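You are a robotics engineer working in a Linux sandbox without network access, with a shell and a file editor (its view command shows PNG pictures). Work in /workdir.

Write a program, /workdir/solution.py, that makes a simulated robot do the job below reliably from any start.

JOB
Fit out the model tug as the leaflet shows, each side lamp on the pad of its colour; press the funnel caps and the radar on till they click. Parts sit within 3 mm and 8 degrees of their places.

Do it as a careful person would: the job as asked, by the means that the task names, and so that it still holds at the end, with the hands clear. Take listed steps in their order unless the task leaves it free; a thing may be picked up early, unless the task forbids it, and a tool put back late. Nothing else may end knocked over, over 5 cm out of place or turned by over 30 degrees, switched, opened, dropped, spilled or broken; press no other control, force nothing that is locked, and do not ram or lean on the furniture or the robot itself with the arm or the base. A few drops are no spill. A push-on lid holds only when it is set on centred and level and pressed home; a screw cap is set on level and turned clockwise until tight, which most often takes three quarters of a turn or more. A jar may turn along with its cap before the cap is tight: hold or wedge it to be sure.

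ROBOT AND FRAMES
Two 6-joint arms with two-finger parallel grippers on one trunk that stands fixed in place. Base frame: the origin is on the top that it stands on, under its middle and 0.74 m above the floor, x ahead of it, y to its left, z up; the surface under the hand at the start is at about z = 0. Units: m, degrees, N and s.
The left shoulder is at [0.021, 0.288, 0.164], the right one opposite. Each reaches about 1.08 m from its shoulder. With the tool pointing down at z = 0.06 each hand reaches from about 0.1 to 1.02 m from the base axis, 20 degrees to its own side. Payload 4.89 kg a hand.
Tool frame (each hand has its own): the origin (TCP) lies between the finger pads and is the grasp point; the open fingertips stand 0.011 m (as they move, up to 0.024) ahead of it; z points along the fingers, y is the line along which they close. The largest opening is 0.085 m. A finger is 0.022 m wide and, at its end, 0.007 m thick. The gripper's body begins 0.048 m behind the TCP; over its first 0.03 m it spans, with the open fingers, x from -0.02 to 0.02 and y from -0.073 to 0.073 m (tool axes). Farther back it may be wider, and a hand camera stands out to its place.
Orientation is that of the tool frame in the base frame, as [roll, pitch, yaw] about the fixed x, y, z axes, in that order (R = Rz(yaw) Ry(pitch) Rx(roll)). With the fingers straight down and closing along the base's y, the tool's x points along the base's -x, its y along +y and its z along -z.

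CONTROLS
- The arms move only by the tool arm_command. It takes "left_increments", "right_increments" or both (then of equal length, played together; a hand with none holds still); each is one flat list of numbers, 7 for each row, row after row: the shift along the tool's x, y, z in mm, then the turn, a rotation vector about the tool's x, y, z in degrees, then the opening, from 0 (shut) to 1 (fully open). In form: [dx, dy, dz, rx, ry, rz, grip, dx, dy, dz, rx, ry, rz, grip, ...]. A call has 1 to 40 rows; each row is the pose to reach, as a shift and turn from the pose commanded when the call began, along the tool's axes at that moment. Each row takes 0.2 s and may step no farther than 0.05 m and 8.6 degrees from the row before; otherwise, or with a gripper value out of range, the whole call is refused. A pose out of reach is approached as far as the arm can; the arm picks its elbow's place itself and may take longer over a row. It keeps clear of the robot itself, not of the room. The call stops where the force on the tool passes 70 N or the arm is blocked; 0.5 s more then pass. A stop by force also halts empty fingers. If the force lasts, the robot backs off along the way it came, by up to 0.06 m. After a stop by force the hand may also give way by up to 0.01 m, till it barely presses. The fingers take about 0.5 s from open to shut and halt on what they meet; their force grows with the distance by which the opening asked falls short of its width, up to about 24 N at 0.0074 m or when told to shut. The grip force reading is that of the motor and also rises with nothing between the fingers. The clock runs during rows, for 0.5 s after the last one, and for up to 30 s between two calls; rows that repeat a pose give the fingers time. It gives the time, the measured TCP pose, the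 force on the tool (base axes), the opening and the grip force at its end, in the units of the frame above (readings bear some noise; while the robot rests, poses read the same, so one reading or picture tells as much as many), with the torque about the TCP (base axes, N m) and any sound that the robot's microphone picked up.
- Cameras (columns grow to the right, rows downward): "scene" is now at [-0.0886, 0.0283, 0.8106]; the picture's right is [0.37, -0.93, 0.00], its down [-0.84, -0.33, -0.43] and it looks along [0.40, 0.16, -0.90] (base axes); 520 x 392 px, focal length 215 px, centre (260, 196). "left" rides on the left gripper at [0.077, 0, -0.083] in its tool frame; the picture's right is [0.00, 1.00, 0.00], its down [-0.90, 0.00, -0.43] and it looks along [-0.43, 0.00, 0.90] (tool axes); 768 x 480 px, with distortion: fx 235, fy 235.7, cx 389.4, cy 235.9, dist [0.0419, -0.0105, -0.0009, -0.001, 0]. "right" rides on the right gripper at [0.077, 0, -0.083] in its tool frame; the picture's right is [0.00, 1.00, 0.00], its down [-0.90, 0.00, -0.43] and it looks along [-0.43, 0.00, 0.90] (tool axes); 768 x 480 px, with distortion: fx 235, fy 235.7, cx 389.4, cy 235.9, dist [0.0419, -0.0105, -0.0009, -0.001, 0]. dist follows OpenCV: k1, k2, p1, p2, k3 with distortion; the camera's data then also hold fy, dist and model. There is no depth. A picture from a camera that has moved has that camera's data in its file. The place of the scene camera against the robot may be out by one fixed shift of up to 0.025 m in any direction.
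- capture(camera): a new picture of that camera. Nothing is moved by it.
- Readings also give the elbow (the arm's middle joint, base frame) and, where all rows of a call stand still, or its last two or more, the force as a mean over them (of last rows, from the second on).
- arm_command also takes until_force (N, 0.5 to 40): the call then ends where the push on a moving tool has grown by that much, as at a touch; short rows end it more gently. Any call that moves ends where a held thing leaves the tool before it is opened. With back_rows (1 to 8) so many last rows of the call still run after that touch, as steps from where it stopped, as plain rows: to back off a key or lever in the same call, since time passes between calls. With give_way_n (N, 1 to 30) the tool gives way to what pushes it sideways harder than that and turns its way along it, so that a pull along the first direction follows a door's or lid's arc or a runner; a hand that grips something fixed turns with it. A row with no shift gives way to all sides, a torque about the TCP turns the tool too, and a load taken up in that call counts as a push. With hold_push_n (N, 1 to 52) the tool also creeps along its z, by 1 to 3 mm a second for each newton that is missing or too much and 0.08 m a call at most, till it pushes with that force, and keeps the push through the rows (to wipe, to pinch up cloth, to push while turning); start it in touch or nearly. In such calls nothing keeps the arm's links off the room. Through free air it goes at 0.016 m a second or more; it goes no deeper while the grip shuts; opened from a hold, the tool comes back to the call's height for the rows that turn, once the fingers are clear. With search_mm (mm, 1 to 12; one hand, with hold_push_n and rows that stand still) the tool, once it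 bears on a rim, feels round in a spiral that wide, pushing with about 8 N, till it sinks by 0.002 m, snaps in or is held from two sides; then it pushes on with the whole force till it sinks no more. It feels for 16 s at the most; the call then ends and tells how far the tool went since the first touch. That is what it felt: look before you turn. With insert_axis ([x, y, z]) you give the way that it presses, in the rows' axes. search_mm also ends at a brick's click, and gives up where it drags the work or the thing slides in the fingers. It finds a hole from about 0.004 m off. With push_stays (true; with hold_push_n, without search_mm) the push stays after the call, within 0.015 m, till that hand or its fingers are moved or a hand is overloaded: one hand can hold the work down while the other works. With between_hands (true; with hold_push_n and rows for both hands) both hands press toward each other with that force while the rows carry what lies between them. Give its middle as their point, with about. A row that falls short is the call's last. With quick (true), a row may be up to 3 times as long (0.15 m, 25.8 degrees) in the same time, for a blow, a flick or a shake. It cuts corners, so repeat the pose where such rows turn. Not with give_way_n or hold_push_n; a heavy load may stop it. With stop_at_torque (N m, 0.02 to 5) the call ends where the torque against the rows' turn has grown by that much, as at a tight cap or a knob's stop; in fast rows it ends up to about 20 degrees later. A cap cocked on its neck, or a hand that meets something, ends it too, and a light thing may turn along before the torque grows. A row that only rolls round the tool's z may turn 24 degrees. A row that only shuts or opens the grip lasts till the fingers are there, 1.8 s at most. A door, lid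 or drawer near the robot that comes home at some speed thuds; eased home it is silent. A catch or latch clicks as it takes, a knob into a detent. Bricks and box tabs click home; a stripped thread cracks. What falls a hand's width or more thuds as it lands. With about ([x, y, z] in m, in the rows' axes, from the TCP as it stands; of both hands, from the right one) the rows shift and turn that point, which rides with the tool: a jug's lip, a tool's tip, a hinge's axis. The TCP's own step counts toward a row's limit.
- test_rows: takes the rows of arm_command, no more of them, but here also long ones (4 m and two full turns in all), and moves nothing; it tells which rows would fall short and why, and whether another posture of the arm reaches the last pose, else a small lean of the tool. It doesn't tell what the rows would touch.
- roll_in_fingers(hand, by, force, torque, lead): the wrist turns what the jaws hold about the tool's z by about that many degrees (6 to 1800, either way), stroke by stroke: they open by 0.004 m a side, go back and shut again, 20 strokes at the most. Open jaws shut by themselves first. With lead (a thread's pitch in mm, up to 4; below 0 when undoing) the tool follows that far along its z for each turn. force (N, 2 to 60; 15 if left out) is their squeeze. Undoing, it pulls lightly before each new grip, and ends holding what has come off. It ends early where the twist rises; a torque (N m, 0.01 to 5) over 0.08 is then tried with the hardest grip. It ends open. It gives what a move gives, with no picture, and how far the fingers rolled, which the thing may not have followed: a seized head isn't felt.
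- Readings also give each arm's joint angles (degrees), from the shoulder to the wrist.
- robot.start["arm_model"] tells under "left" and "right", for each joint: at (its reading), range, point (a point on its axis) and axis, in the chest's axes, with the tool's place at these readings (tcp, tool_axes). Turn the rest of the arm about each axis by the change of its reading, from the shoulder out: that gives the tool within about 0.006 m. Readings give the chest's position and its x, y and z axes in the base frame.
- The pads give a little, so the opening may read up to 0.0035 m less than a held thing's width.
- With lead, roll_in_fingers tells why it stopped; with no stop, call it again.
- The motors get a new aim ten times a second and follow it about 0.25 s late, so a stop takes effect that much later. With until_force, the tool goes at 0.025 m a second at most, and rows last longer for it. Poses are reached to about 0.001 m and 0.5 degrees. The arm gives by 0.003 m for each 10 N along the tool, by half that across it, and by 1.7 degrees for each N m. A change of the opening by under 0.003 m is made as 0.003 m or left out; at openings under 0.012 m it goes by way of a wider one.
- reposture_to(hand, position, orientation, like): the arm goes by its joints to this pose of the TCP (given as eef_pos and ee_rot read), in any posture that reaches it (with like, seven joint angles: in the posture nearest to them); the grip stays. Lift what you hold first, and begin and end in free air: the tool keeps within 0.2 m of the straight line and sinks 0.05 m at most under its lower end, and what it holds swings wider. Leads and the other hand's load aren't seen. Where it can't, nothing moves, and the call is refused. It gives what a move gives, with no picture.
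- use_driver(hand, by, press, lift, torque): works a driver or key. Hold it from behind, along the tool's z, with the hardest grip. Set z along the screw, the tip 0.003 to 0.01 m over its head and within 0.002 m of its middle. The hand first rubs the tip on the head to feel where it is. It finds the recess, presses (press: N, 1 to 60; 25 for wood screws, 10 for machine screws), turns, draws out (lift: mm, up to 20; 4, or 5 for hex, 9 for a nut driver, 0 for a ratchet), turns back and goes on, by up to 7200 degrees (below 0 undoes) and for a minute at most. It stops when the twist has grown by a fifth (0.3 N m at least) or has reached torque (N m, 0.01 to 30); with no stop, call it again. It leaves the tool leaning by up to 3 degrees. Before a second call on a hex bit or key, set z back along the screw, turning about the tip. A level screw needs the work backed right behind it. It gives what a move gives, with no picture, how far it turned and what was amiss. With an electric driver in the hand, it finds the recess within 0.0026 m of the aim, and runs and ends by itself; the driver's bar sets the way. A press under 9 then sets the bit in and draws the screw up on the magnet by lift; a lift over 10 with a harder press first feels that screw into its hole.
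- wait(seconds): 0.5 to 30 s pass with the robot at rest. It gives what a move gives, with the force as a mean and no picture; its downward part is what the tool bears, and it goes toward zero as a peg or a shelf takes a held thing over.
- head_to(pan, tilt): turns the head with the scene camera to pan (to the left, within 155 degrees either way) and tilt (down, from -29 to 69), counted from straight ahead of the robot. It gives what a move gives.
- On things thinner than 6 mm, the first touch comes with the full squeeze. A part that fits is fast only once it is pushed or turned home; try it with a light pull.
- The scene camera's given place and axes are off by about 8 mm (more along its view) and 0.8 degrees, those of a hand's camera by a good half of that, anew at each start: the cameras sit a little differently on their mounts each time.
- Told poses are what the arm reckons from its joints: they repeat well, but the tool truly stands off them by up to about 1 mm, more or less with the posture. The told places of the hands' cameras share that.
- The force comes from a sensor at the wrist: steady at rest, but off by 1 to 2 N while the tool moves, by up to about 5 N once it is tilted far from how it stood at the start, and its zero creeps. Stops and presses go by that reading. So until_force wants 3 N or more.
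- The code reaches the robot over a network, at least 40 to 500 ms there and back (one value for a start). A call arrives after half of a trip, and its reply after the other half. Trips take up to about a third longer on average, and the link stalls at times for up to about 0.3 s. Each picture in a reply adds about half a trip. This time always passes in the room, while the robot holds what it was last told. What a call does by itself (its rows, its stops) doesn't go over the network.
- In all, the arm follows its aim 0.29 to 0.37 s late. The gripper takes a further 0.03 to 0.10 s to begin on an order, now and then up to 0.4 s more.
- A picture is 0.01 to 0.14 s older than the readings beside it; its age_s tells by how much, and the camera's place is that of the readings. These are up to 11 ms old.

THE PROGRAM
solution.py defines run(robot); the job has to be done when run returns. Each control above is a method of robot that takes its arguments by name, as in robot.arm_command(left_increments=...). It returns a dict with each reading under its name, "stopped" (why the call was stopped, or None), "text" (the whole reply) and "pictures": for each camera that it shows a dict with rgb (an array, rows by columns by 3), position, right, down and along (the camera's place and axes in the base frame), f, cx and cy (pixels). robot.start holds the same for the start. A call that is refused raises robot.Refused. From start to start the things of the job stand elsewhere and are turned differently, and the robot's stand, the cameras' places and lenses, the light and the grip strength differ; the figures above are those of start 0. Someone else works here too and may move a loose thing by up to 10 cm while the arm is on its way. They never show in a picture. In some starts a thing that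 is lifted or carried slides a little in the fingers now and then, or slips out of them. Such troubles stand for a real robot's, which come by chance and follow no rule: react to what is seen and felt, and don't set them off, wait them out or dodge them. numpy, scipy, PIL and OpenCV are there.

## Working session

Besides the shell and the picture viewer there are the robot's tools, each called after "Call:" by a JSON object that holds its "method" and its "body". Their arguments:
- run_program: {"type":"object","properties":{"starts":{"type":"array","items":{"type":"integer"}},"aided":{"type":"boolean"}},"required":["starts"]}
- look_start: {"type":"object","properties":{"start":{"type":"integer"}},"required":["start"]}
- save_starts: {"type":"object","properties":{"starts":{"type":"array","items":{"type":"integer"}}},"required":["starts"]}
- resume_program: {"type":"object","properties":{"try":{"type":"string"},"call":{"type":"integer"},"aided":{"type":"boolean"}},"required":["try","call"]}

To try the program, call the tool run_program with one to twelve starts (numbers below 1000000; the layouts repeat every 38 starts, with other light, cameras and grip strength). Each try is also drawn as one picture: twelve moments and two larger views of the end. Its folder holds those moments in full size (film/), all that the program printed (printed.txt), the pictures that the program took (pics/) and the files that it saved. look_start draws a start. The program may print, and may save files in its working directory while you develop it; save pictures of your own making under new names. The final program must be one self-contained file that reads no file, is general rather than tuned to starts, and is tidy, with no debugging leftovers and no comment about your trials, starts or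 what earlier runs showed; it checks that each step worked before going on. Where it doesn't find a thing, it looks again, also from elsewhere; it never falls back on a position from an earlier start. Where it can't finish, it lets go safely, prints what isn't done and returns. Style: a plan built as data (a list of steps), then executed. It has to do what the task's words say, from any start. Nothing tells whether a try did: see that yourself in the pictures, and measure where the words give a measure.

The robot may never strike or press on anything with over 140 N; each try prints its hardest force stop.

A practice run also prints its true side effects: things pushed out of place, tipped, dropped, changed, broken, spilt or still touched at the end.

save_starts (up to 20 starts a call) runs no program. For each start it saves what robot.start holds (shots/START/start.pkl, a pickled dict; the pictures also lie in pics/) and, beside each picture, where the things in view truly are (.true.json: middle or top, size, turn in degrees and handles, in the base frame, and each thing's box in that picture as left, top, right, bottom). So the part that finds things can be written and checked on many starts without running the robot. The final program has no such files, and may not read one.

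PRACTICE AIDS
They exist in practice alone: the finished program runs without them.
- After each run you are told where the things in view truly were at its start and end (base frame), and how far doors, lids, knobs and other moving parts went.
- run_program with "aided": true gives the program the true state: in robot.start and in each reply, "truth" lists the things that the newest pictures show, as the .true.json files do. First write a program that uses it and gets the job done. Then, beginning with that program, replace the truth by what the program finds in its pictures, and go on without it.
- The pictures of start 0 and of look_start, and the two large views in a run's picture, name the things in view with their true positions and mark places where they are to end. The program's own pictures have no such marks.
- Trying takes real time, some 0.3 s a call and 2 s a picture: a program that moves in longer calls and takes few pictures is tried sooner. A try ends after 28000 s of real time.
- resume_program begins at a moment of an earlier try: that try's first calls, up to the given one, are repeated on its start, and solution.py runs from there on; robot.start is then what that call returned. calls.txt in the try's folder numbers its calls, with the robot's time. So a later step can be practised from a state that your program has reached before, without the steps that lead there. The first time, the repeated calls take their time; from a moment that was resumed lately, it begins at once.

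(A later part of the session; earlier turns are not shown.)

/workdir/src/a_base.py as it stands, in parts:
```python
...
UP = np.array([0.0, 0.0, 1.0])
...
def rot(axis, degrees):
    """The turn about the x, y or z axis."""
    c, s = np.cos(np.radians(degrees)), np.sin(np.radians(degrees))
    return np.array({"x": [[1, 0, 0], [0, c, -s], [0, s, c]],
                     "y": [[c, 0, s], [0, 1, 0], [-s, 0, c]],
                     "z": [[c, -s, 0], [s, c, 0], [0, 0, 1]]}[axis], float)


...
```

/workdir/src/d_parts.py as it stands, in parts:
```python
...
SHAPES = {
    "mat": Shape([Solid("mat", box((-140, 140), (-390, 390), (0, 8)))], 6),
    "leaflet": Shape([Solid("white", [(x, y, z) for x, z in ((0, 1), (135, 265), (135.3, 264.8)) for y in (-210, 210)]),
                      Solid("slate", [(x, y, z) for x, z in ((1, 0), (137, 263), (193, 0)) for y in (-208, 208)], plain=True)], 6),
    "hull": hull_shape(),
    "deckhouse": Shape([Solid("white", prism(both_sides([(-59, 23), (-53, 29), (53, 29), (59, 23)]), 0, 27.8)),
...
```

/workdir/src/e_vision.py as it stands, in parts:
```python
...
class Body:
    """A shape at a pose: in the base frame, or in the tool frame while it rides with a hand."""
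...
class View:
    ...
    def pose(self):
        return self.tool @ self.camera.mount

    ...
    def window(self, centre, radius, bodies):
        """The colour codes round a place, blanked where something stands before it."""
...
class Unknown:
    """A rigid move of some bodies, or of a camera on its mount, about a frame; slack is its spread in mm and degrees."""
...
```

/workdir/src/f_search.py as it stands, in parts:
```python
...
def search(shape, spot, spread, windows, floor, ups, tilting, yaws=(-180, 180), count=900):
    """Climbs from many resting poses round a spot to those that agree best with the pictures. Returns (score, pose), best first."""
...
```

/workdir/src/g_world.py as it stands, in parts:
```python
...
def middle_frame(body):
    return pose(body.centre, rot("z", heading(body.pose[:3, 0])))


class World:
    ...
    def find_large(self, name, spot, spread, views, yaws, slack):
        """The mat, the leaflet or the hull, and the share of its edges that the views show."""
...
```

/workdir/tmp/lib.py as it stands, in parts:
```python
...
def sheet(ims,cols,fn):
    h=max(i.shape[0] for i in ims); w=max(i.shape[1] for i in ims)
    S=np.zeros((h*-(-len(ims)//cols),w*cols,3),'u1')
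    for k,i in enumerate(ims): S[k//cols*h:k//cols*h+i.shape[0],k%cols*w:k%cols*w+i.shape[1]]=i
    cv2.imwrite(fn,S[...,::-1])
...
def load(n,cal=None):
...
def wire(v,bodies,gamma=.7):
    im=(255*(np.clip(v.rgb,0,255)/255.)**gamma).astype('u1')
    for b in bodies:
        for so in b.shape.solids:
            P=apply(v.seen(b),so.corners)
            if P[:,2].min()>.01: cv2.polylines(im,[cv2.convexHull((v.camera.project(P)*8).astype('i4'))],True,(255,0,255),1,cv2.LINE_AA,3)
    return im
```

```bash
cd /workdir; cat src/f_search.py src/g_world.py; cat tmp/lib.py tmp/det.py
```

```text
# ---------------------------------------------------------------- searching for a shape by its colours

RANDOM = np.random.default_rng(0)


def agreement(shape, rotations, positions, windows):
    """For each pose, up to 1: how far the pictures show the shape's paints inside its outline and not just outside."""
    skin, shell, _ = shape.probes
    points = np.c_[np.r_[skin[:, :3], shell[:, :3]], np.ones(len(skin) + len(shell), np.float32)].T
    total = 0
    for view, codes in windows:
        back = inverse(view.pose)
        R, t = np.float32(back[:3, :3] @ rotations), np.float32(apply(back, positions))
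        local = (np.concatenate([R, t[:, :, None]], axis=2).reshape(-1, 4) @ points).reshape(len(R), 3, -1)
        scale = view.camera.focus / np.maximum(local[:, 2], 0.001)
        u, v = (np.clip(local[:, k] * scale + (view.camera.middle[k] + 0.5), 0, view.camera.size[k] - 1).astype(np.int32) for k in (0, 1))
        seen = codes[v, u]
        eye = -np.einsum("hji,hj->hi", R, t)
        facing, one, other = (eye @ normals.T - np.einsum("ij,ij->i", rows[:, :3], normals)
                              for rows, normals in ((skin, skin[:, 3:6]), (shell, shell[:, 6:9]), (shell, shell[:, 9:12])))
        inner, outer = np.maximum(facing, 0), (one * other < 0) * shell[:, 12]
        inside = likeness_table()[skin[:, 6].astype(int), seen[:, :len(skin)]]
        outside = shape_likeness(shape)[seen[:, len(skin):]]
        total = total + (inner * (inside - 0.5)).sum(axis=1) / (inner.sum(axis=1) + 1e-9)
        total = total - (outer * (outside - 0.5)).sum(axis=1) / (outer.sum(axis=1) + 1e-9)
    return total / len(windows)


def upright_turns(ups, yaws):
    """Rotations that bring each of these directions of a shape to the top and then turn it about the vertical."""
    axes = np.cross(ups, UP) + [1e-9, 0, 0]
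    tilts = Rotation.from_rotvec(unit(axes) * np.arccos(np.clip(unit(ups)[:, 2:], -1, 1)))
    return (Rotation.from_euler("z", np.reshape(yaws, (-1, 1)), degrees=True) * tilts).as_matrix()


def search(shape, spot, spread, windows, floor, ups, tilting, yaws=(-180, 180), count=900):
    """Climbs from many resting poses round a spot to those that agree best with the pictures. Returns (score, pose), best first."""
    feet = np.r_[shape.corners[ConvexHull(shape.corners).vertices][::1 + len(shape.corners) // 100], shape.skin[::1 + len(shape.skin) // 60, :3]]

    def rated(rotations, centres):
        positions = np.c_[centres, np.zeros(len(centres))] - rotations @ shape.centre
        points = feet @ rotations.transpose(0, 2, 1) + positions[:, None]
        positions[:, 2] += (floor(points) - points[..., 2]).max(axis=1)
        return agreement(shape, rotations, positions, windows), rotations, centres, positions

    picks = np.where(RANDOM.random(count) < 0.3, 0, RANDOM.integers(len(ups), size=count))
    best = rated(upright_turns(ups[picks], RANDOM.uniform(*yaws, count)), spot[:2] + RANDOM.normal(0, spread, (count, 2)))
    for keep, step in ((48, 1), (32, 0.8), (24, 0.6), (16, 0.45), (12, 0.3), (10, 0.2), (8, 0.15), (8, 0.1)):
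        order = np.argsort(-best[0])[:keep]
        rotations, centres = (np.repeat(column[order], 10, axis=0) for column in best[1:3])
        size = step * RANDOM.random((len(centres), 1)) * (np.arange(len(centres)) % 10 > 0)[:, None]
        turns = RANDOM.normal(0, 0.5, (len(centres), 3)) * size * np.where(RANDOM.random(size.shape) < 0.5, [tilting, tilting, 1], UP)
        tried = rated(Rotation.from_rotvec(turns).as_matrix() @ rotations, centres + RANDOM.normal(0, 0.3 * shape.radius, centres.shape) * size)
        winners = tried[0].reshape(keep, 10).argmax(axis=1) + 10 * np.arange(keep)
        best = [column[winners] for column in tried]
    return [(best[0][k], pose(best[3][k], best[1][k])) for k in np.argsort(-best[0])]


class Votes:
    """The colours that several pictures show just above each cell of the table."""
    CELL = 0.003

    def __init__(self, views, floor, bodies, low=(-0.02, -0.62), high=(0.62, 0.62)):
        x, y = np.meshgrid(*(np.arange(a, b, self.CELL) for a, b in zip(low, high)), indexing="ij")
        self.cells = np.stack([x, y, x], axis=-1)
        self.cells[..., 2] = floor(self.cells) + 0.011
        self.ballots, self.turnout = [], np.zeros(x.size, np.float32)
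        for view in views:
            points = apply(inverse(view.pose), self.cells.reshape(-1, 3))
            pixels, ranges = view.camera.project(points), np.linalg.norm(points, axis=1)
            rows = np.flatnonzero(view.camera.frames(pixels) & (points[:, 2] > 0.05) & (ranges < 0.45))
            rows = rows[~view.hidden(points[rows], bodies)]
            u, v = np.rint(pixels[rows]).astype(int).T
            weights = np.float32((0.3 / np.maximum(ranges[rows], 0.2)) ** 3)
            self.ballots.append((rows, view.codes[v, u], weights))
            self.turnout[rows] += weights

    def spots(self, shape):
        """The places where the shape's paints gather in a patch of about its size, likeliest first."""
        tally = np.zeros_like(self.turnout)
        for rows, codes, weights in self.ballots:
            tally[rows] += weights * shape_likeness(shape)[codes]
        tally = (tally / (self.turnout + 0.1)).reshape(self.cells.shape[:2]) ** 2
        size = 0.3 * np.ptp(shape.corners[:, :2], axis=0).min() / self.CELL
        peaks = ndimage.gaussian_filter(tally, size) - 0.8 * ndimage.gaussian_filter(tally, 3 * size)
        tops = (peaks == ndimage.maximum_filter(peaks, int(2 * size) + 5)) & (peaks > 0.04)
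        return list(self.cells[tops][np.argsort(-peaks[tops])])


# ---------------------------------------------------------------- what is where

KIT = {"deckhouse": 1, "roof": 1, "wheelhouse": 1, "work boat": 1, "funnel": 2, "capstan": 1, "radar": 1, "winch": 1,
       "mast": 1, "funnel cap": 2, "red lamp": 1, "green lamp": 1, "searchlight": 1, "bollard": 4}
ROUND = {"funnel", "capstan", "mast", "funnel cap", "red lamp", "green lamp", "bollard"}
TWO_WAY = {"work boat", "winch", "radar"}


def tilt(T):
    return angle_between(T[:3, 2], UP)


def middle_frame(body):
    return pose(body.centre, rot("z", heading(body.pose[:3, 0])))


class World:
    def __init__(self):
        self.mat = self.leaflet = self.hull = None
        self.loose, self.fitted, self.views = [], [], []

    @property
    def bodies(self):
        return [body for body in (self.leaflet, self.hull, *self.fitted, *self.loose) if body]

    def off_mat(self, points):
        """How far the points lie outside the mat's edge; below 0 inside."""
        offset = np.abs((points[..., :2] - self.mat.pose[:2, 3]) @ self.mat.pose[:2, :2]) - self.mat.shape.corners.max(axis=0)[:2]
        return np.maximum(offset[..., 0], offset[..., 1])

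    def floor(self, points):
        return MAT_HEIGHT * (self.off_mat(points) < 0) if self.mat else 0 * points[..., 0]

    def best_views(self, centre, views, count, ignore=None):
        """Of the views that see this place, near ones from differing directions."""
        others, offers, chosen = [body for body in self.bodies if body is not ignore], [], []
        for view in views:
            point = apply(inverse(view.pose), centre + np.array([[0, 0, 0.006], [0, 0, 0.015]]))
            if point[0, 2] > 0.04 and view.camera.frames(view.camera.project(point), 8).all() and not view.hidden(point, others).any():
                offers.append((view, unit(view.pose[:3, 3] - centre), np.linalg.norm(point[0])))
        while offers and len(chosen) < count:
            offers.sort(key=lambda offer: offer[2] * (1 + sum(np.exp(-angle_between(offer[1], taken[1]) / 20) for taken in chosen)))
            chosen.append(offers.pop(0))
        return [view for view, _, reach in chosen if reach < 2.2 * chosen[0][2]]

    def recognise(self, name, spot, views, spread=None):
        """The part of this kind that best explains the pictures of a spot, with a mark for how well; None if none does."""
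        shape = SHAPES[name]
        views = self.best_views(spot, views, 4)
        if not views:
            return 0, None
        windows = [(view, view.window(spot, 1.4 * shape.radius + 0.006, self.bodies)) for view in views]
        tilting = 1.0 if abs(self.off_mat(spot)) < shape.radius + 0.006 else 0.0
        found = search(shape, spot, spread or 0.25 * shape.radius, windows, self.floor, shape.rests, tilting)
        if found[0][0] < 0.25:
            return 0, None
        first, options = found[0][1], []
        poses = [T for score, T in found if score > found[0][0] - 0.12] + self.lookalikes(name, first)
        for T in poses:
            if all(self.differs(name, T, other) for other, _, _ in options):
                body = Body(name, shape, T)
                slack = (2, 2, 1.5, 2 + 6 * tilting, 2 + 6 * tilting, 8)
                edges = fit([Unknown([body], middle_frame(body), slack)], [(view, body) for view in views], self.bodies, (3, 2, 1.5))
                options.append((T, edges + agreement(shape, body.pose[None, :3, :3], body.pose[None, :3, 3], windows)[0], body))
        return max(options, key=lambda option: option[1])[1:]

    @staticmethod
    def lookalikes(name, T):
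        """The poses that fill nearly the same space."""
        shape = SHAPES[name]
        turns = [] if name in ROUND | TWO_WAY else [turn("z", angle) for angle in ((180,) if name == "deckhouse" else (90, 180, 270))]
        if 60 < tilt(T) < 120 and name not in TWO_WAY:
            flip = pose(rotation=T[:3, :3].T @ rot("z", 180) @ T[:3, :3])
            turns += [flip] + [flip @ other for other in turns]
        return [T @ pose(shape.centre) @ other @ pose(-shape.centre) for other in turns]

    @staticmethod
    def differs(name, A, B):
        centre, spin = SHAPES[name].centre, angle_between(A[:3, 0], B[:3, 0])
        spin = 0 if name in ROUND else min(spin, 180 - spin) if name in TWO_WAY else spin
        return spin > 20 or angle_between(A[:3, 2], B[:3, 2]) > 15 or np.linalg.norm(apply(A, centre) - apply(B, centre)) > 0.005

    def taken(self, spot):
        """Whether a known body or the robot stands at this spot."""
        near = [body for body in self.bodies if np.linalg.norm(body.centre - spot) < body.shape.radius + 0.01]
        return (np.hypot(spot[0] - BASE_XY[0], abs(spot[1]) - BASE_XY[1]) < 0.075 or np.hypot(*spot[:2]) < 0.06 or
                any(solid.depth(apply(inverse(body.pose), spot[None]))[0] > -0.004 for body in near for solid in body.shape.solids))

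    def missing(self):
        names = [body.name for body in self.loose + self.fitted]
        return [name for name, count in KIT.items() for _ in range(count - names.count(name))]

    def find_parts(self, views):
        """Adds the missing parts that the views show; the best match goes first, so each spot gets the kind that suits it."""
        votes, offers = Votes(views, self.floor, [self.leaflet, self.hull]), []
        for name in dict.fromkeys(self.missing()):
            wanted, marks = self.missing().count(name), []
            for spot in [spot for spot in votes.spots(SHAPES[name]) if not self.taken(spot)][:wanted + 7]:
                if sum(mark > 1.15 for mark in marks) < wanted and not any(mark > 1.15 and np.linalg.norm((body.centre - spot)[:2]) < 0.6 * body.shape.radius for mark, body in offers):
                    mark, body = self.recognise(name, spot, views)
                    marks.append(mark)
                    if mark > 0.6:
                        offers.append((mark, body))
        for mark, body in sorted(offers, key=lambda offer: -offer[0]):
            if body.name in self.missing() and not self.taken(body.centre):
                body.mark = mark
                self.loose.append(body)
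        self.offers = offers

    def find_large(self, name, spot, spread, views, yaws, slack):
        """The mat, the leaflet or the hull, and the share of its edges that the views show."""
        shape = SHAPES[name]
        windows = [(view, view.window(np.array(spot), 1, [])) for view in views]
        found = search(shape, np.array(spot), spread, windows, self.floor, UP[None], 0, yaws, 1500)
        options = []
        for T in [found[0][1]] + [found[0][1] @ turn("z", 180)] * (name == "hull"):
            body = Body(name, shape, T)
            options.append((fit([Unknown([body], middle_frame(body), slack)], [(view, body) for view in views], self.bodies, (12, 8, 5, 3, 2)), body))
        return max(options, key=lambda option: option[0])
import glob,pickle,time,sys,os
SRC=['a_base','b_kin','c_paints','c_shapes','d_hand','d_parts','e_vision']+sorted(os.path.basename(f)[:-3] for f in glob.glob('/workdir/src/[f-z]_*.py'))
for _f in SRC: exec(compile(open(f'/workdir/src/{_f}.py').read(),f'/workdir/src/{_f}.py','exec'))
np.set_printoptions(precision=2,suppress=True,linewidth=200)
STARTS=[39,42,44,45,48,51,53,55,60,61,64,66,68,69,70,75]
MOUNT0=pose([.0767,0,-.0829],Rotation.from_matrix([[0,-0.9026,-0.4305],[1,0,0],[0,-0.4305,0.9026]]).as_matrix())
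def mount_err(c):
    d=inverse(MOUNT0)@c.mount; return np.r_[d[:3,3]*1000,np.degrees(rotvec(d[:3,:3]))]
def draw(view,bodies,others=(),scale=3,box=None,reach=None,gamma=.75):
    O=[(b,view.outline(b,list(bodies)+list(others))) for b in bodies]
    if box is None:
        uv=np.vstack([view.camera.project(apply(view.seen(b),b.shape.corners)) for b in bodies]); c=(uv.min(0)+uv.max(0))/2; r=(uv.max(0)-uv.min(0)).max()/2+5
        box=(c[0]-r,c[1]-r,c[0]+r,c[1]+r)
    if scale>30: scale=scale/(box[2]-box[0])
    size=(round((box[2]-box[0])*scale),round((box[3]-box[1])*scale))
    im=cv2.warpAffine((255*(view.rgb/255.)**gamma).astype('u1'),np.array([[scale,0,-box[0]*scale],[0,scale,-box[1]*scale]]),size,flags=cv2.INTER_CUBIC)
    for b,o in O:
        for p in (o[1]-box[:2])*scale: cv2.circle(im,tuple(int(v) for v in (p*16).round()),10,(255,0,255),-1,cv2.LINE_AA,4)
        if reach:
            m=view.find_edges(b,list(bodies)+list(others),reach)
            for p,w in zip((m[1]-box[:2])*scale,m[3]):
                if w>.2: cv2.circle(im,tuple(int(v) for v in (p*16).round()),8,(0,255,255),-1,cv2.LINE_AA,4)
    return im
def sheet(ims,cols,fn):
    h=max(i.shape[0] for i in ims); w=max(i.shape[1] for i in ims)
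    S=np.zeros((h*-(-len(ims)//cols),w*cols,3),'u1')
    for k,i in enumerate(ims): S[k//cols*h:k//cols*h+i.shape[0],k%cols*w:k%cols*w+i.shape[1]]=i
    cv2.imwrite(fn,S[...,::-1])
def rays(cam,uv):
    K=np.array([[cam.focus[0],0,cam.middle[0]],[0,cam.focus[1],cam.middle[1]],[0,0,1]])
    n=cv2.undistortPointsIter(np.array(uv,float).reshape(-1,1,2),K,np.array(cam.dist),None,None,(3,30,1e-9)).reshape(-1,2)
    return np.c_[n,np.ones(len(n))]
def init_cam(S):
    cam=Camera(S[0],np.eye(4)); cam.mount=MOUNT0.copy()
    m=cam.straighten(np.mean([p['rgb'] for p in S],0).astype('f4')); g=m.mean(2)
    bg=np.median(g[:240]); fg=np.median(g[440:,100:200])
    lab,k=ndimage.label(cv2.GaussianBlur(g,(0,0),1)<(0.6*fg+0.4*bg))
    mask=np.isin(lab,lab[-1][lab[-1]>0]); tips=[]
    for a,b in ((150,384),(384,620)):
        r=np.flatnonzero(mask[:,a:b].any(1))[0]; tips.append((a+np.flatnonzero(mask[r+1,a:b]).mean(),r))
    w=S[0]['width']; P=np.array([[.009,s*(w/2+.001),fingertip_z(w)] for s in (-1,1)])
    x=least_squares(lambda x:(cam.project(apply(inverse(MOUNT0),P-x))-tips).ravel(),np.zeros(3)).x
    cam.mount=shifted(MOUNT0,x); return cam,View(m,cam,np.eye(4),[])
def load(n,cal=None):
    A=pickle.load(open(f'/workdir/data/s{n}.pkl','rb')); V={}; M={}
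    for h in ('left','right'):
        cam,M[h]=init_cam([p for p in A if p['hand']==h and p['tag']=='cal'])
        if cal: cam.mount=cal[n,h]
        V[h]=[]
        for p in A:
            if p['hand']==h:
                v=View(cam.straighten(p['rgb']),cam,pose(p['tcp'],p['R']),[Body('hand',hand_shape(round(p['width'],3)),np.eye(4),True)] if 'hand_shape' in globals() else []); v.tag=p['tag']; v.told=np.array(p['position']); v.width=p['width']; v.side=h; V[h].append(v)
    return V,M,pickle.load(open(f'/workdir/data/t{n}.pkl','rb'))
def ortho(v,T,xs,ys,z,res=.25):
    X,Y=np.meshgrid(np.arange(*xs,res),np.arange(ys[1],ys[0],-res)); P=np.stack([X,Y,X*0+z],-1)*MM
    uv=v.camera.project(apply(inverse(v.pose)@T,P)).astype('f4')
    return cv2.remap(v.rgb,uv,None,cv2.INTER_CUBIC)
NAMES={'tug hull':'hull','wheelhouse roof':'roof','towing winch':'winch','red side lamp':'red lamp','green side lamp':'green lamp','tug project board':'mat'}
def short(n): return NAMES.get(n,'leaflet' if 'leaflet' in n else n)
def all_truth(n):
    import json
    TT=pickle.load(open(f'/workdir/data/t{n}.pkl','rb')) if os.path.exists(f'/workdir/data/t{n}.pkl') else []
    for c in('left','right','scene'):
        for t in json.load(open(f'/workdir/shots/{n%38}/pics/000_{c}.true.json'))['things']:
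            if not any(u['name']==t['name'] and np.linalg.norm(np.subtract(u['centre'],t['centre']))<.004 for u in TT): TT.append(t)
    return [dict(t,name=short(t['name'])) for t in TT]
def wire(v,bodies,gamma=.7):
    im=(255*(np.clip(v.rgb,0,255)/255.)**gamma).astype('u1')
    for b in bodies:
        for so in b.shape.solids:
            P=apply(v.seen(b),so.corners)
            if P[:,2].min()>.01: cv2.polylines(im,[cv2.convexHull((v.camera.project(P)*8).astype('i4'))],True,(255,0,255),1,cv2.LINE_AA,3)
    return im
exec(open('tmp/lib.py').read())
cal=pickle.load(open('tmp/cal.pkl','rb')); os.makedirs('tmp/w',exist_ok=True)
for n in map(int,sys.argv[1:]):
    V,M,TT=load(n,cal); TT=all_truth(n); W=World(); views=[v for h in V for v in V[h] if v.tag=='cal']; over=[V[h][0] for h in V]; t0=time.time()
    m,W.mat=W.find_large('mat',(.32,0,0),.05,over+views[::3],(-15,15),(10,10,.1,.01,.01,3)); s=f'{n} mat {m:.2f} {W.mat.centre*1000} {heading(W.mat.pose[:3,0]):.1f} {time.time()-t0:.1f}s'
    m,W.leaflet=W.find_large('leaflet',apply(W.mat.pose,(.27,0,0)),.03,over+views[::3],(-15,15),(10,10,.5,.1,2,3)); s+=f' leaf {m:.2f} {apply(inverse(W.mat.pose),W.leaflet.pose[:3,3])*1000} {np.degrees(rotvec(W.leaflet.pose[:3,:3]))}'
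    m,W.hull=W.find_large('hull',(.25,0,0),.08,over+views[::2],(-180,180),(10,10,5,4,4,5)); t=TT[0]
    print(s,f'hull {m:.2f}',(W.hull.centre-t['centre'])*1000,round(wrap(heading(W.hull.pose[:3,0])-t['yaw']),1),round(tilt(W.hull.pose),1),t['tilt'],f'{time.time()-t0:.1f}s',flush=True)
    pickle.dump([b.pose for b in (W.mat,W.leaflet,W.hull)],open(f'tmp/w/{n}.pkl','wb'))
```

```bash
cd /workdir; cat tmp/xlib.py solution.py; ls runs runs/*| head -80; ls data; nproc; free -g
```

```text
import pickle,time
np.set_printoptions(precision=2,suppress=True,linewidth=200)
class X:
    def __init__(s,robot):
        s.r=robot; s.last=robot.start; s.grip={'left':1.,'right':1.}; s.shots=[]; s.cmd={h:s.pose(h) for h in SIDES}
    def pose(s,h): return pose(s.last[h+'_eef_pos'],Rotation.from_euler('xyz',s.last[h+'_ee_rot'],degrees=True).as_matrix())
    def rows(s,h,path,base):
        rows=[]
        for T in path:
            D=inverse(base)@T; rows+=[float(v) for v in [*(D[:3,3]*1000),*np.degrees(rotvec(D[:3,:3])),s.grip[h]]]
        return rows
    def play(s,h,path,track=False,**kw):
        for i in range(0,len(path),18):
            seg=path[i:i+18]
            s.last=s.r.arm_command(**{h+'_increments':s.rows(h,seg,s.cmd[h] if track else s.pose(h))},**kw); s.cmd[h]=seg[-1]
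            if s.last['stopped']: print('STOP',s.last['stopped']); s.cmd[h]=s.pose(h); break
        return s.last
    def line(s,h,T,step=0.045,hold=0,grip=None,**kw):
        if grip is not None: s.grip[h]=grip
        A=s.pose(h); n=int(max(1,np.ceil(distance(A,T)/step),np.ceil(np.degrees(np.linalg.norm(rotvec(A[:3,:3].T@T[:3,:3])))/8)))
        return s.play(h,[between(A,T,min(1,i/n)) for i in range(1,n+1+hold)],**kw)
    def q(s,h): return np.array(s.last[h+'_joint angles'])[[0,1,3,4,5,6]]
    def goto(s,h,T,hold=1,grip=None):
        if grip is not None: s.grip[h]=grip
        a=s.q(h); b=joints_for(T,SIDES[h]); assert b is not None
        for n in range(1,200):
            P=[forward(a+(b-a)*i/n,SIDES[h]) for i in range(n+1)]
            if all(distance(A,B)<0.046 and np.degrees(np.linalg.norm(rotvec(A[:3,:3].T@B[:3,:3])))<8 for A,B in zip(P,P[1:])): break
        return s.play(h,P[1:]+[T]*hold)
    def park(s,h): return s.goto(h,forward(PARK_JOINTS,SIDES[h]),hold=0)
    def snap(s,h,tag=''):
        r=s.r.capture(camera=h)
        pic=dict(r['pictures'][h]); pic['tag']=tag; pic['hand']=h; pic['truth']=r.get('truth')
        if h!='scene': T=s.pose(h); pic['tcp'],pic['R']=T[:3,3],T[:3,:3]; pic['width']=s.last[h+'_grip_width']
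        s.shots.append(pic); return r
    def save(s): pickle.dump(s.shots,open('shots.pkl','wb'))
import itertools
from dataclasses import dataclass, field

import cv2
import numpy as np
from scipy import ndimage
from scipy.optimize import least_squares
from scipy.spatial import ConvexHull
from scipy.spatial.transform import Rotation

MM = 0.001
UP = np.array([0.0, 0.0, 1.0])


# ---------------------------------------------------------------- poses (4 x 4 matrices)

def pose(position=(0, 0, 0), rotation=np.eye(3)):
    T = np.eye(4)
    T[:3, :3], T[:3, 3] = rotation, position
    return T


def rot(axis, degrees):
    """The turn about the x, y or z axis."""
    c, s = np.cos(np.radians(degrees)), np.sin(np.radians(degrees))
    return np.array({"x": [[1, 0, 0], [0, c, -s], [0, s, c]],
                     "y": [[c, 0, s], [0, 1, 0], [-s, 0, c]],
                     "z": [[c, -s, 0], [s, c, 0], [0, 0, 1]]}[axis], float)


def turn(axis, degrees):
    return pose(rotation=rot(axis, degrees))


def inverse(T):
    return pose(-T[:3, :3].T @ T[:3, 3], T[:3, :3].T)


def apply(T, points):
    return np.asarray(points) @ T[:3, :3].T + T[:3, 3]


def shifted(T, shift):
    return pose(T[:3, 3] + shift, T[:3, :3])


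def rotvec(R):
    return Rotation.from_matrix(R).as_rotvec()


def from_rotvec(v):
    return cv2.Rodrigues(np.asarray(v, float))[0]


def unit(v):
    return v / np.maximum(np.linalg.norm(v, axis=-1, keepdims=True), 1e-12)


def angle_between(a, b):
    return np.degrees(np.arccos(np.clip(unit(a) @ unit(b), -1, 1)))


def distance(A, B):
    return np.linalg.norm(A[:3, 3] - B[:3, 3])


def heading(v):
    return np.degrees(np.arctan2(v[1], v[0]))


def wrap(degrees):
    return (degrees + 180) % 360 - 180


def between(A, B, t):
    """The pose at the fraction t of the straight way from A to B."""
    return pose((1 - t) * A[:3, 3] + t * B[:3, 3], A[:3, :3] @ from_rotvec(t * rotvec(A[:3, :3].T @ B[:3, :3])))


def tool_down(position, yaw=0.0, lean=0.0, roll=0.0):
    """A tool pose with the fingers down and the camera behind them, seen along yaw; lean swings them to the camera's side."""
    return pose(position, rot("z", yaw) @ rot("y", lean) @ rot("x", roll) @ np.diag([-1.0, 1.0, -1.0]))


# ---------------------------------------------------------------- the arms' kinematics

SIDES = {"left": 1, "right": -1}
BASE_XY, SHOULDER_Z = np.array([0.06, 0.42]), 0.164
UPPER_ARM, FOREARM, WRIST_OFFSET, WRIST_LINK, HAND_LENGTH = 0.425, 0.392, 0.134, 0.1, 0.242
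JOINT_LOW = np.array([-60, -60, 12, -60, 15, -168])
JOINT_HIGH = np.array([110, 100, 160, 265, 165, 168])
PARK_JOINTS = np.array([40.0, -5.0, 35.0, 30.0, 90.0, 40.0])


def mirrored(T, side):
    """The right arm is the mirror image of the left one."""
    M = np.diag([1.0, side, 1.0, 1.0])
    return M @ T @ M


def arm_frames(q):
    """The left arm's joint centres, from the base out, and its tool pose at the joint angles q."""
    q1, q2, q3, q4, q5, q6 = np.radians(q)
    ahead, across = np.array([np.cos(q1), -np.sin(q1), 0]), np.array([np.sin(q1), np.cos(q1), 0])
    top = np.array([*BASE_XY, SHOULDER_Z])
    elbow = top + UPPER_ARM * (np.sin(q2) * ahead + np.cos(q2) * UP)
    wrist = elbow + FOREARM * (np.sin(q2 + q3) * ahead + np.cos(q2 + q3) * UP)
    pitch = q4 - q2 - q3
    link = np.cos(pitch) * ahead + np.sin(pitch) * UP
    z = np.sin(q5) * np.cross(across, link) - np.cos(q5) * across
    x = -np.cos(q6) * link + np.sin(q6) * np.cross(z, link)
    flange = wrist - WRIST_OFFSET * across + WRIST_LINK * link
    tool = pose(flange + HAND_LENGTH * z, np.c_[x, np.cross(z, x), z])
    inward = -WRIST_OFFSET * across
    return np.array([top, top + inward, elbow + inward, elbow, wrist, wrist + inward, flange]), tool


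def forward(q, side):
    return mirrored(arm_frames(q)[1], side)


def joints_for(T, side):
    """The joint angles (elbow up, wrist ahead) that give the tool pose T, or None."""
    T = mirrored(T, side)
    x, z = T[:3, 0], T[:3, 2]
    flange = T[:3, 3] - HAND_LENGTH * z - [*BASE_XY, SHOULDER_Z]
    radius = np.hypot(*flange[:2])
    if radius < WRIST_OFFSET + 0.03:
        return None
    q1 = -np.arctan2(flange[1], flange[0]) - np.arcsin(WRIST_OFFSET / radius)
    ahead, across = np.array([np.cos(q1), -np.sin(q1), 0]), np.array([np.sin(q1), np.cos(q1), 0])
    link = unit(np.cross(z, across))
    wrist = flange - WRIST_LINK * link
    out, high = wrist @ ahead, wrist[2]
    bend = (out ** 2 + high ** 2 - UPPER_ARM ** 2 - FOREARM ** 2) / (2 * UPPER_ARM * FOREARM)
    if abs(bend) > 1:
        return None
    q3 = np.arccos(bend)
    q2 = np.arctan2(out, high) - np.arctan2(FOREARM * np.sin(q3), UPPER_ARM + FOREARM * np.cos(q3))
    q = np.degrees([q1, q2, q3, q2 + q3 + np.arctan2(link[2], link @ ahead), np.arccos(-z @ across),
                    np.arctan2(x @ np.cross(z, link), -x @ link)])
    return q if np.all(q >= JOINT_LOW) and np.all(q <= JOINT_HIGH) else None

import pickle,time
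np.set_printoptions(precision=2,suppress=True,linewidth=200)
class X:
    def __init__(s,robot):
        s.r=robot; s.last=robot.start; s.grip={'left':1.,'right':1.}; s.shots=[]; s.cmd={h:s.pose(h) for h in SIDES}
    def pose(s,h): return pose(s.last[h+'_eef_pos'],Rotation.from_euler('xyz',s.last[h+'_ee_rot'],degrees=True).as_matrix())
    def rows(s,h,path,base):
        rows=[]
        for T in path:
            D=inverse(base)@T; rows+=[float(v) for v in [*(D[:3,3]*1000),*np.degrees(rotvec(D[:3,:3])),s.grip[h]]]
        return rows
    def play(s,h,path,track=False,**kw):
        for i in range(0,len(path),18):
            seg=path[i:i+18]
            s.last=s.r.arm_command(**{h+'_increments':s.rows(h,seg,s.cmd[h] if track else s.pose(h))},**kw); s.cmd[h]=seg[-1]
            if s.last['stopped']: print('STOP',s.last['stopped']); s.cmd[h]=s.pose(h); break
        return s.last
    def line(s,h,T,step=0.045,hold=0,grip=None,**kw):
        if grip is not None: s.grip[h]=grip
        A=s.pose(h); n=int(max(1,np.ceil(distance(A,T)/step),np.ceil(np.degrees(np.linalg.norm(rotvec(A[:3,:3].T@T[:3,:3])))/8)))
        return s.play(h,[between(A,T,min(1,i/n)) for i in range(1,n+1+hold)],**kw)
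    def q(s,h): return np.array(s.last[h+'_joint angles'])[[0,1,3,4,5,6]]
    def goto(s,h,T,hold=1,grip=None):
        if grip is not None: s.grip[h]=grip
        a=s.q(h); b=joints_for(T,SIDES[h]); assert b is not None
        for n in range(1,200):
            P=[forward(a+(b-a)*i/n,SIDES[h]) for i in range(n+1)]
            if all(distance(A,B)<0.046 and np.degrees(np.linalg.norm(rotvec(A[:3,:3].T@B[:3,:3])))<8 for A,B in zip(P,P[1:])): break
        return s.play(h,P[1:]+[T]*hold)
    def park(s,h): return s.goto(h,forward(PARK_JOINTS,SIDES[h]),hold=0)
    def snap(s,h,tag=''):
        r=s.r.capture(camera=h)
        pic=dict(r['pictures'][h]); pic['tag']=tag; pic['hand']=h; pic['truth']=r.get('truth')
        if h!='scene': T=s.pose(h); pic['tcp'],pic['R']=T[:3,3],T[:3,:3]; pic['width']=s.last[h+'_grip_width']
        s.shots.append(pic); return r
    def save(s): pickle.dump(s.shots,open('shots.pkl','wb'))
SURVEY=[(0.17,0.10,0.27,0,10,0),(0.28,0.13,0.25,0,-5,0),(0.41,0.10,0.26,0,15,0),(0.41,0.33,0.26,0,10,0),(0.30,0.36,0.26,0,25,0),(0.34,0.27,0.25,70,10,0),(0.33,0.30,0.26,-80,10,0),(0.30,0.08,0.25,-90,10,0),(0.24,0.16,0.25,70,5,0)]
def run(robot):
    b=X(robot); rng=np.random.default_rng(int(robot.start['left_eef_pos'][0]*1e4)); t0=time.time(); TT=[]
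    def note(r):
        for t in r['truth']:
            if not any(u['name']==t['name'] and np.linalg.norm(np.subtract(u['centre'],t['centre']))<0.003 for u in TT): TT.append(t)
    for h in SIDES: b.line(h,shifted(b.pose(h),[0,0,0.45-b.pose(h)[2,3]]))
    b.park('right'); b.park('left'); b.last=robot.wait(seconds=0.5)
    for h in SIDES: note(b.snap(h,'over'))
    for h,sg in SIDES.items():
        b.goto(h,tool_down([0.33,0.1*sg,0.3]),hold=0)
        for x,y,z,yaw,lean,roll in SURVEY:
            T=tool_down([0,0,0],yaw*sg,lean,roll*sg); T[:3,3]=np.array([x,y*sg,z])-T[:3,:3]@[0.077,0,-0.083]
            b.goto(h,T,hold=2); note(b.snap(h,'cal'))
        c=[t for t in TT if t['name']!='tug hull' and np.hypot(t['centre'][0]-.06,t['centre'][1]-.42*sg)>0.25 and 0.14<t['centre'][0]<0.47 and t['centre'][1]*sg>-0.1 and t['centre'][1]<0.4]
        c.sort(key=lambda t:rng.random()-(t['tilt']>20)-.5*(t['name'] in('funnel cap','radar','searchlight','mast')))
        for t in c[:2 if sg>0 else 3]:
            y0=rng.uniform(-60,60)
            for yaw in (y0-45,y0+45):
                T=tool_down([*t['centre'][:2],0.11],yaw)
                if joints_for(T,sg) is None: continue
                b.goto(h,T,hold=2); note(b.snap(h,'close '+t['name']))
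        b.goto(h,tool_down([0.33,0.1*sg,0.3]),hold=0); b.park(h)
    pickle.dump(TT,open('truth.pkl','wb')); b.save()
    print(len(TT),'things',time.time()-t0)
runs:
002_start1
004_start0
005_start5
006_start33
007_start14
008_start42
008_start44
008_start51
008_start75
009_start39
009_start45
009_start48
009_start53
009_start55
009_start60
009_start61
009_start64
009_start66
009_start68
009_start69
009_start70

runs/002_start1:
pics

runs/004_start0:
calls.txt
film
film.png
pics
printed.txt
shots.pkl
solution.py

runs/005_start5:
calls.txt
film
film.png
pics
printed.txt
shots.pkl
solution.py

runs/006_start33:
calls.txt
film
film.png
pics
printed.txt
shots.pkl
solution.py

runs/007_start14:
calls.txt
film
film.png
pics
printed.txt
probe.pkl
shots.pkl
solution.py

runs/008_start42:
calls.txt
film
film.png
pics
printed.txt
shots.pkl
solution.py
truth.pkl

runs/008_start44:
calls.txt
film
film.png
pics
printed.txt
shots.pkl
s39.pkl
s42.pkl
s44.pkl
s45.pkl
s48.pkl
s51.pkl
s53.pkl
s55.pkl
s60.pkl
s61.pkl
s64.pkl
s66.pkl
s68.pkl
s69.pkl
s70.pkl
s75.pkl
t39.pkl
t42.pkl
t44.pkl
t45.pkl
t48.pkl
t51.pkl
t53.pkl
t55.pkl
t60.pkl
t61.pkl
t64.pkl
t66.pkl
t68.pkl
t69.pkl
t70.pkl
t75.pkl
2
               total        used        free      shared  buff/cache   available
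Mem:               3           0           3           0           0           3
Swap:              0           0           0
```

View /workdir/start0/pics/000_scene.png

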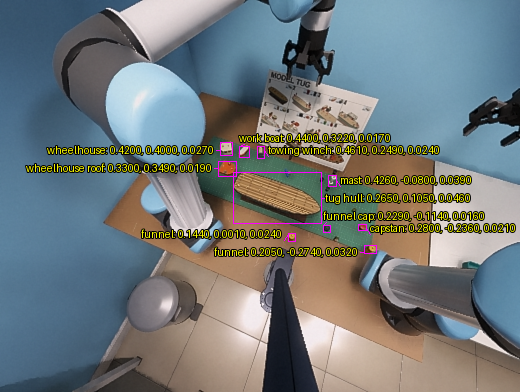

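```bash
cd /workdir; export OMP_NUM_THREADS=1; cat > tmp/t.py <<'E'
exec(open('tmp/lib.py').read())
cal=pickle.load(open('tmp/cal.pkl','rb'))
n=int(sys.argv[1]); V,M,TT=load(n,cal)
P=pickle.load(open(f'tmp/w/{n}.pkl','rb')); B=[Body(k,SHAPES[k],T) for k,T in zip(('mat','leaflet','hull'),P)]
ims=[wire(v,B) for h in V for v in V[h] if v.tag in('over','cal')]
sheet([ims[k] for k in (0,1,3,5,10,11,13,15)],2,'tmp/o.png')
E
python tmp/t.py 45
```

```text
(no output)
```

View /workdir/tmp/o.png

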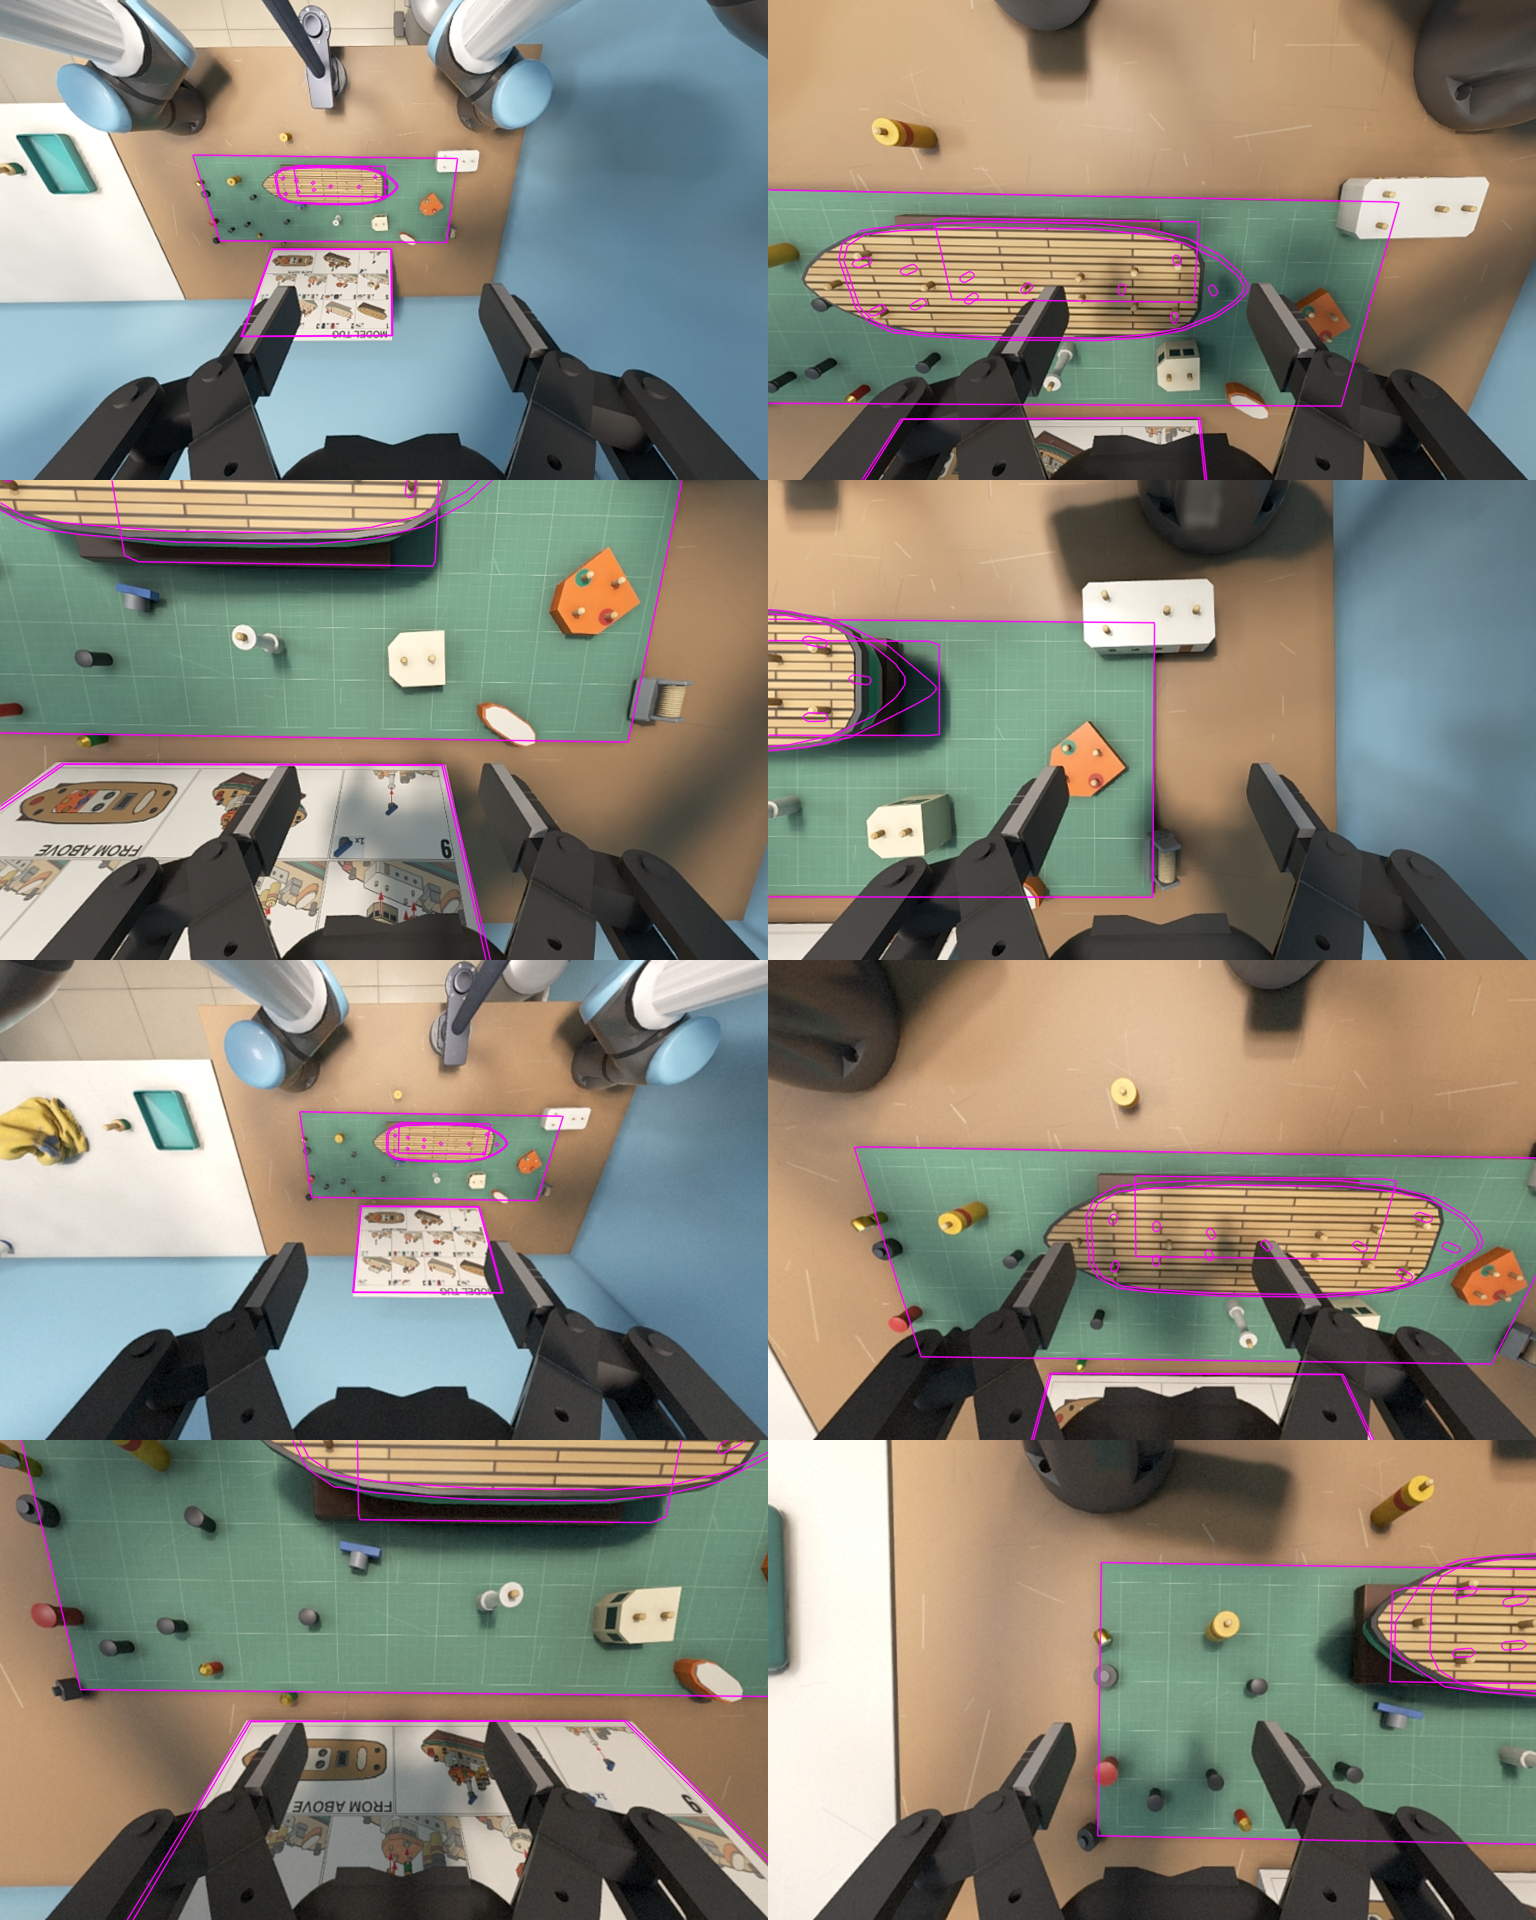

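```bash
cd /workdir; export OMP_NUM_THREADS=1; python - <<'E'
import re
s=open('src/g_world.py').read()
i=s.index('    def find_large')
s=s[:i]+'''    def find_large(self, name, spot, spread, views, yaws, slack):
        """The mat, the leaflet or the hull, and the share of its edges that the views show."""
        shape = SHAPES[name]
        windows = [(view, view.window(np.array(spot), 1, [])) for view in views]
        found = search(shape, np.array(spot), spread, windows, self.floor, UP[None], 0, yaws, 1500)[0][1]
        length = np.eye(3)[np.ptp(shape.corners, axis=0).argmax()]
        options = []
        for shift, flip in itertools.product((-0.04, -0.02, 0, 0.02, 0.04), (0, 180) if name == "hull" else (0,)):
            body = Body(name, shape, found @ pose(shift * length, rot("z", flip)))
            unknown = Unknown([body], middle_frame(body), slack)
            options.append((fit([unknown], [(view, body) for view in views], self.bodies, (12, 7, 4, 2)), body))
        return max(options, key=lambda option: option[0])
'''
open('src/g_world.py','w').write(s)
s=open('src/d_parts.py').read()
s=s.replace('((0, 1), (135, 265), (135.3, 264.8))','((0, 1), (158, 265), (158.3, 264.8))').replace('((1, 0), (137, 263), (193, 0))','((1, 0), (160, 263), (193, 0))')
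open('src/d_parts.py','w').write(s)
E
(python tmp/det.py 39 42 44 45 48 51 53 55 > tmp/a.txt &  python tmp/det.py 60 61 64 66 68 69 70 75 > tmp/b.txt; wait); cat tmp/a.txt tmp/b.txt
```

```text
39 mat 0.18 [320.58  -3.55   3.79] 1.2 0.7s leaf 0.32 [187.03  -6.83  -1.98] [ 0.35 -2.92  4.03] hull 0.27 [-0.12  0.76 -1.02] -0.0 0.3 0 3.0s
42 mat 0.26 [334.68  55.25   3.36] -0.0 0.5s leaf 0.40 [174.07   1.66  -1.72] [-0.14 -3.13 -4.2 ] hull 0.23 [ 0.1   0.15 -0.81] -0.0 0.6 0 2.7s
44 mat 0.25 [335.39  55.01   3.66] 0.1 0.6s leaf 0.35 [181.99 -18.13  -3.7 ] [-0.09 -3.34 -0.56] hull 0.27 [1.04 0.29 0.32] 0.5 3.0 3 2.9s
45 mat 0.20 [338.3  -33.53   3.42] -1.4 0.6s leaf 0.33 [174.2  -11.12  -1.11] [ 0.23 -3.67 -0.84] hull 0.23 [-0.06 -0.42 -1.18] -0.3 0.2 0 2.8s
48 mat 0.25 [334.94   5.17   3.48] 0.0 0.5s leaf 0.36 [176.27  -0.18  -2.71] [-0.13 -3.02  0.05] hull 0.25 [-0.4   0.4  -0.26] -0.1 3.7 4 2.6s
51 mat 0.21 [334.84 104.73   3.71] -0.0 0.5s leaf 0.39 [177.37   9.3    4.41] [-0.26 -0.53  0.25] hull 0.26 [ 0.17 -0.4  -0.36] -0.1 0.4 0 2.8s
53 mat 0.21 [335.02 105.05   3.57] 0.0 0.5s leaf 0.31 [171.89 -31.76  -1.57] [-0.09 -3.14  3.69] hull 0.24 [ 0.48 -0.1  -0.59] 0.4 7.1 6 2.6s
55 mat 0.19 [334.6  -44.84   3.76] 0.1 0.5s leaf 0.36 [167.29  14.76  -1.67] [ 0.18 -2.61 -0.02] hull 0.26 [ 0.66  0.39 -1.17] -0.1 1.0 0 2.6s
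60 mat 0.20 [284.42   4.94   3.41] 0.1 0.7s leaf 0.43 [173.5   -0.09   4.16] [-0.01 -0.71  0.07] hull 0.26 [-0.33 -0.12 -0.83] -0.0 0.3 0 3.0s
61 mat 0.19 [334.75  55.03   3.31] 0.1 0.5s leaf 0.32 [173.97   0.23   3.32] [ 0.01 -1.13  0.03] hull 0.27 [-0.13  0.05  0.12] -0.0 6.8 7 2.5s
64 mat 0.22 [342.16  48.21   3.29] -0.8 0.6s leaf 0.29 [173.14  -0.55  -0.74] [-0.14 -2.76 -1.3 ] hull 0.26 [ 0.05 -0.4  -0.62] 0.2 0.2 0 2.9s
66 mat 0.22 [334.91 -45.19   3.4 ] 0.1 0.6s leaf 0.32 [167.65 -23.78   3.65] [-0.   -0.42  0.33] hull 0.19 [ 0.1   0.18 -1.12] -0.2 0.1 0 2.5s
68 mat 0.29 [285.02  55.02   3.39] 0.0 0.5s leaf 0.44 [173.07   1.22   4.18] [-0.08 -0.88 -1.16] hull 0.29 [-0.51  0.27 -0.19] -0.1 0.8 1 2.9s
69 mat 0.26 [334.74  55.6    3.52] 0.0 0.6s leaf 0.36 [182.33   8.33  -2.27] [-0.14 -3.58  0.99] hull 0.28 [0.17 0.4  0.17] -0.6 1.7 2 2.8s
70 mat 0.19 [335.22  54.56   3.61] 0.1 0.7s leaf 0.30 [181.12 -19.34  -2.33] [-0.07 -2.63  2.09] hull 0.23 [ 0.68 -0.13 -0.36] 0.2 0.8 0 3.0s
75 mat 0.22 [334.35 -45.59   3.43] 0.1 0.5s leaf 0.33 [178.18 -20.84  -1.7 ] [ 0.1  -3.16  1.54] hull 0.26 [ 0.19 -0.03 -1.07] 0.0 0.8 0 2.8s
```

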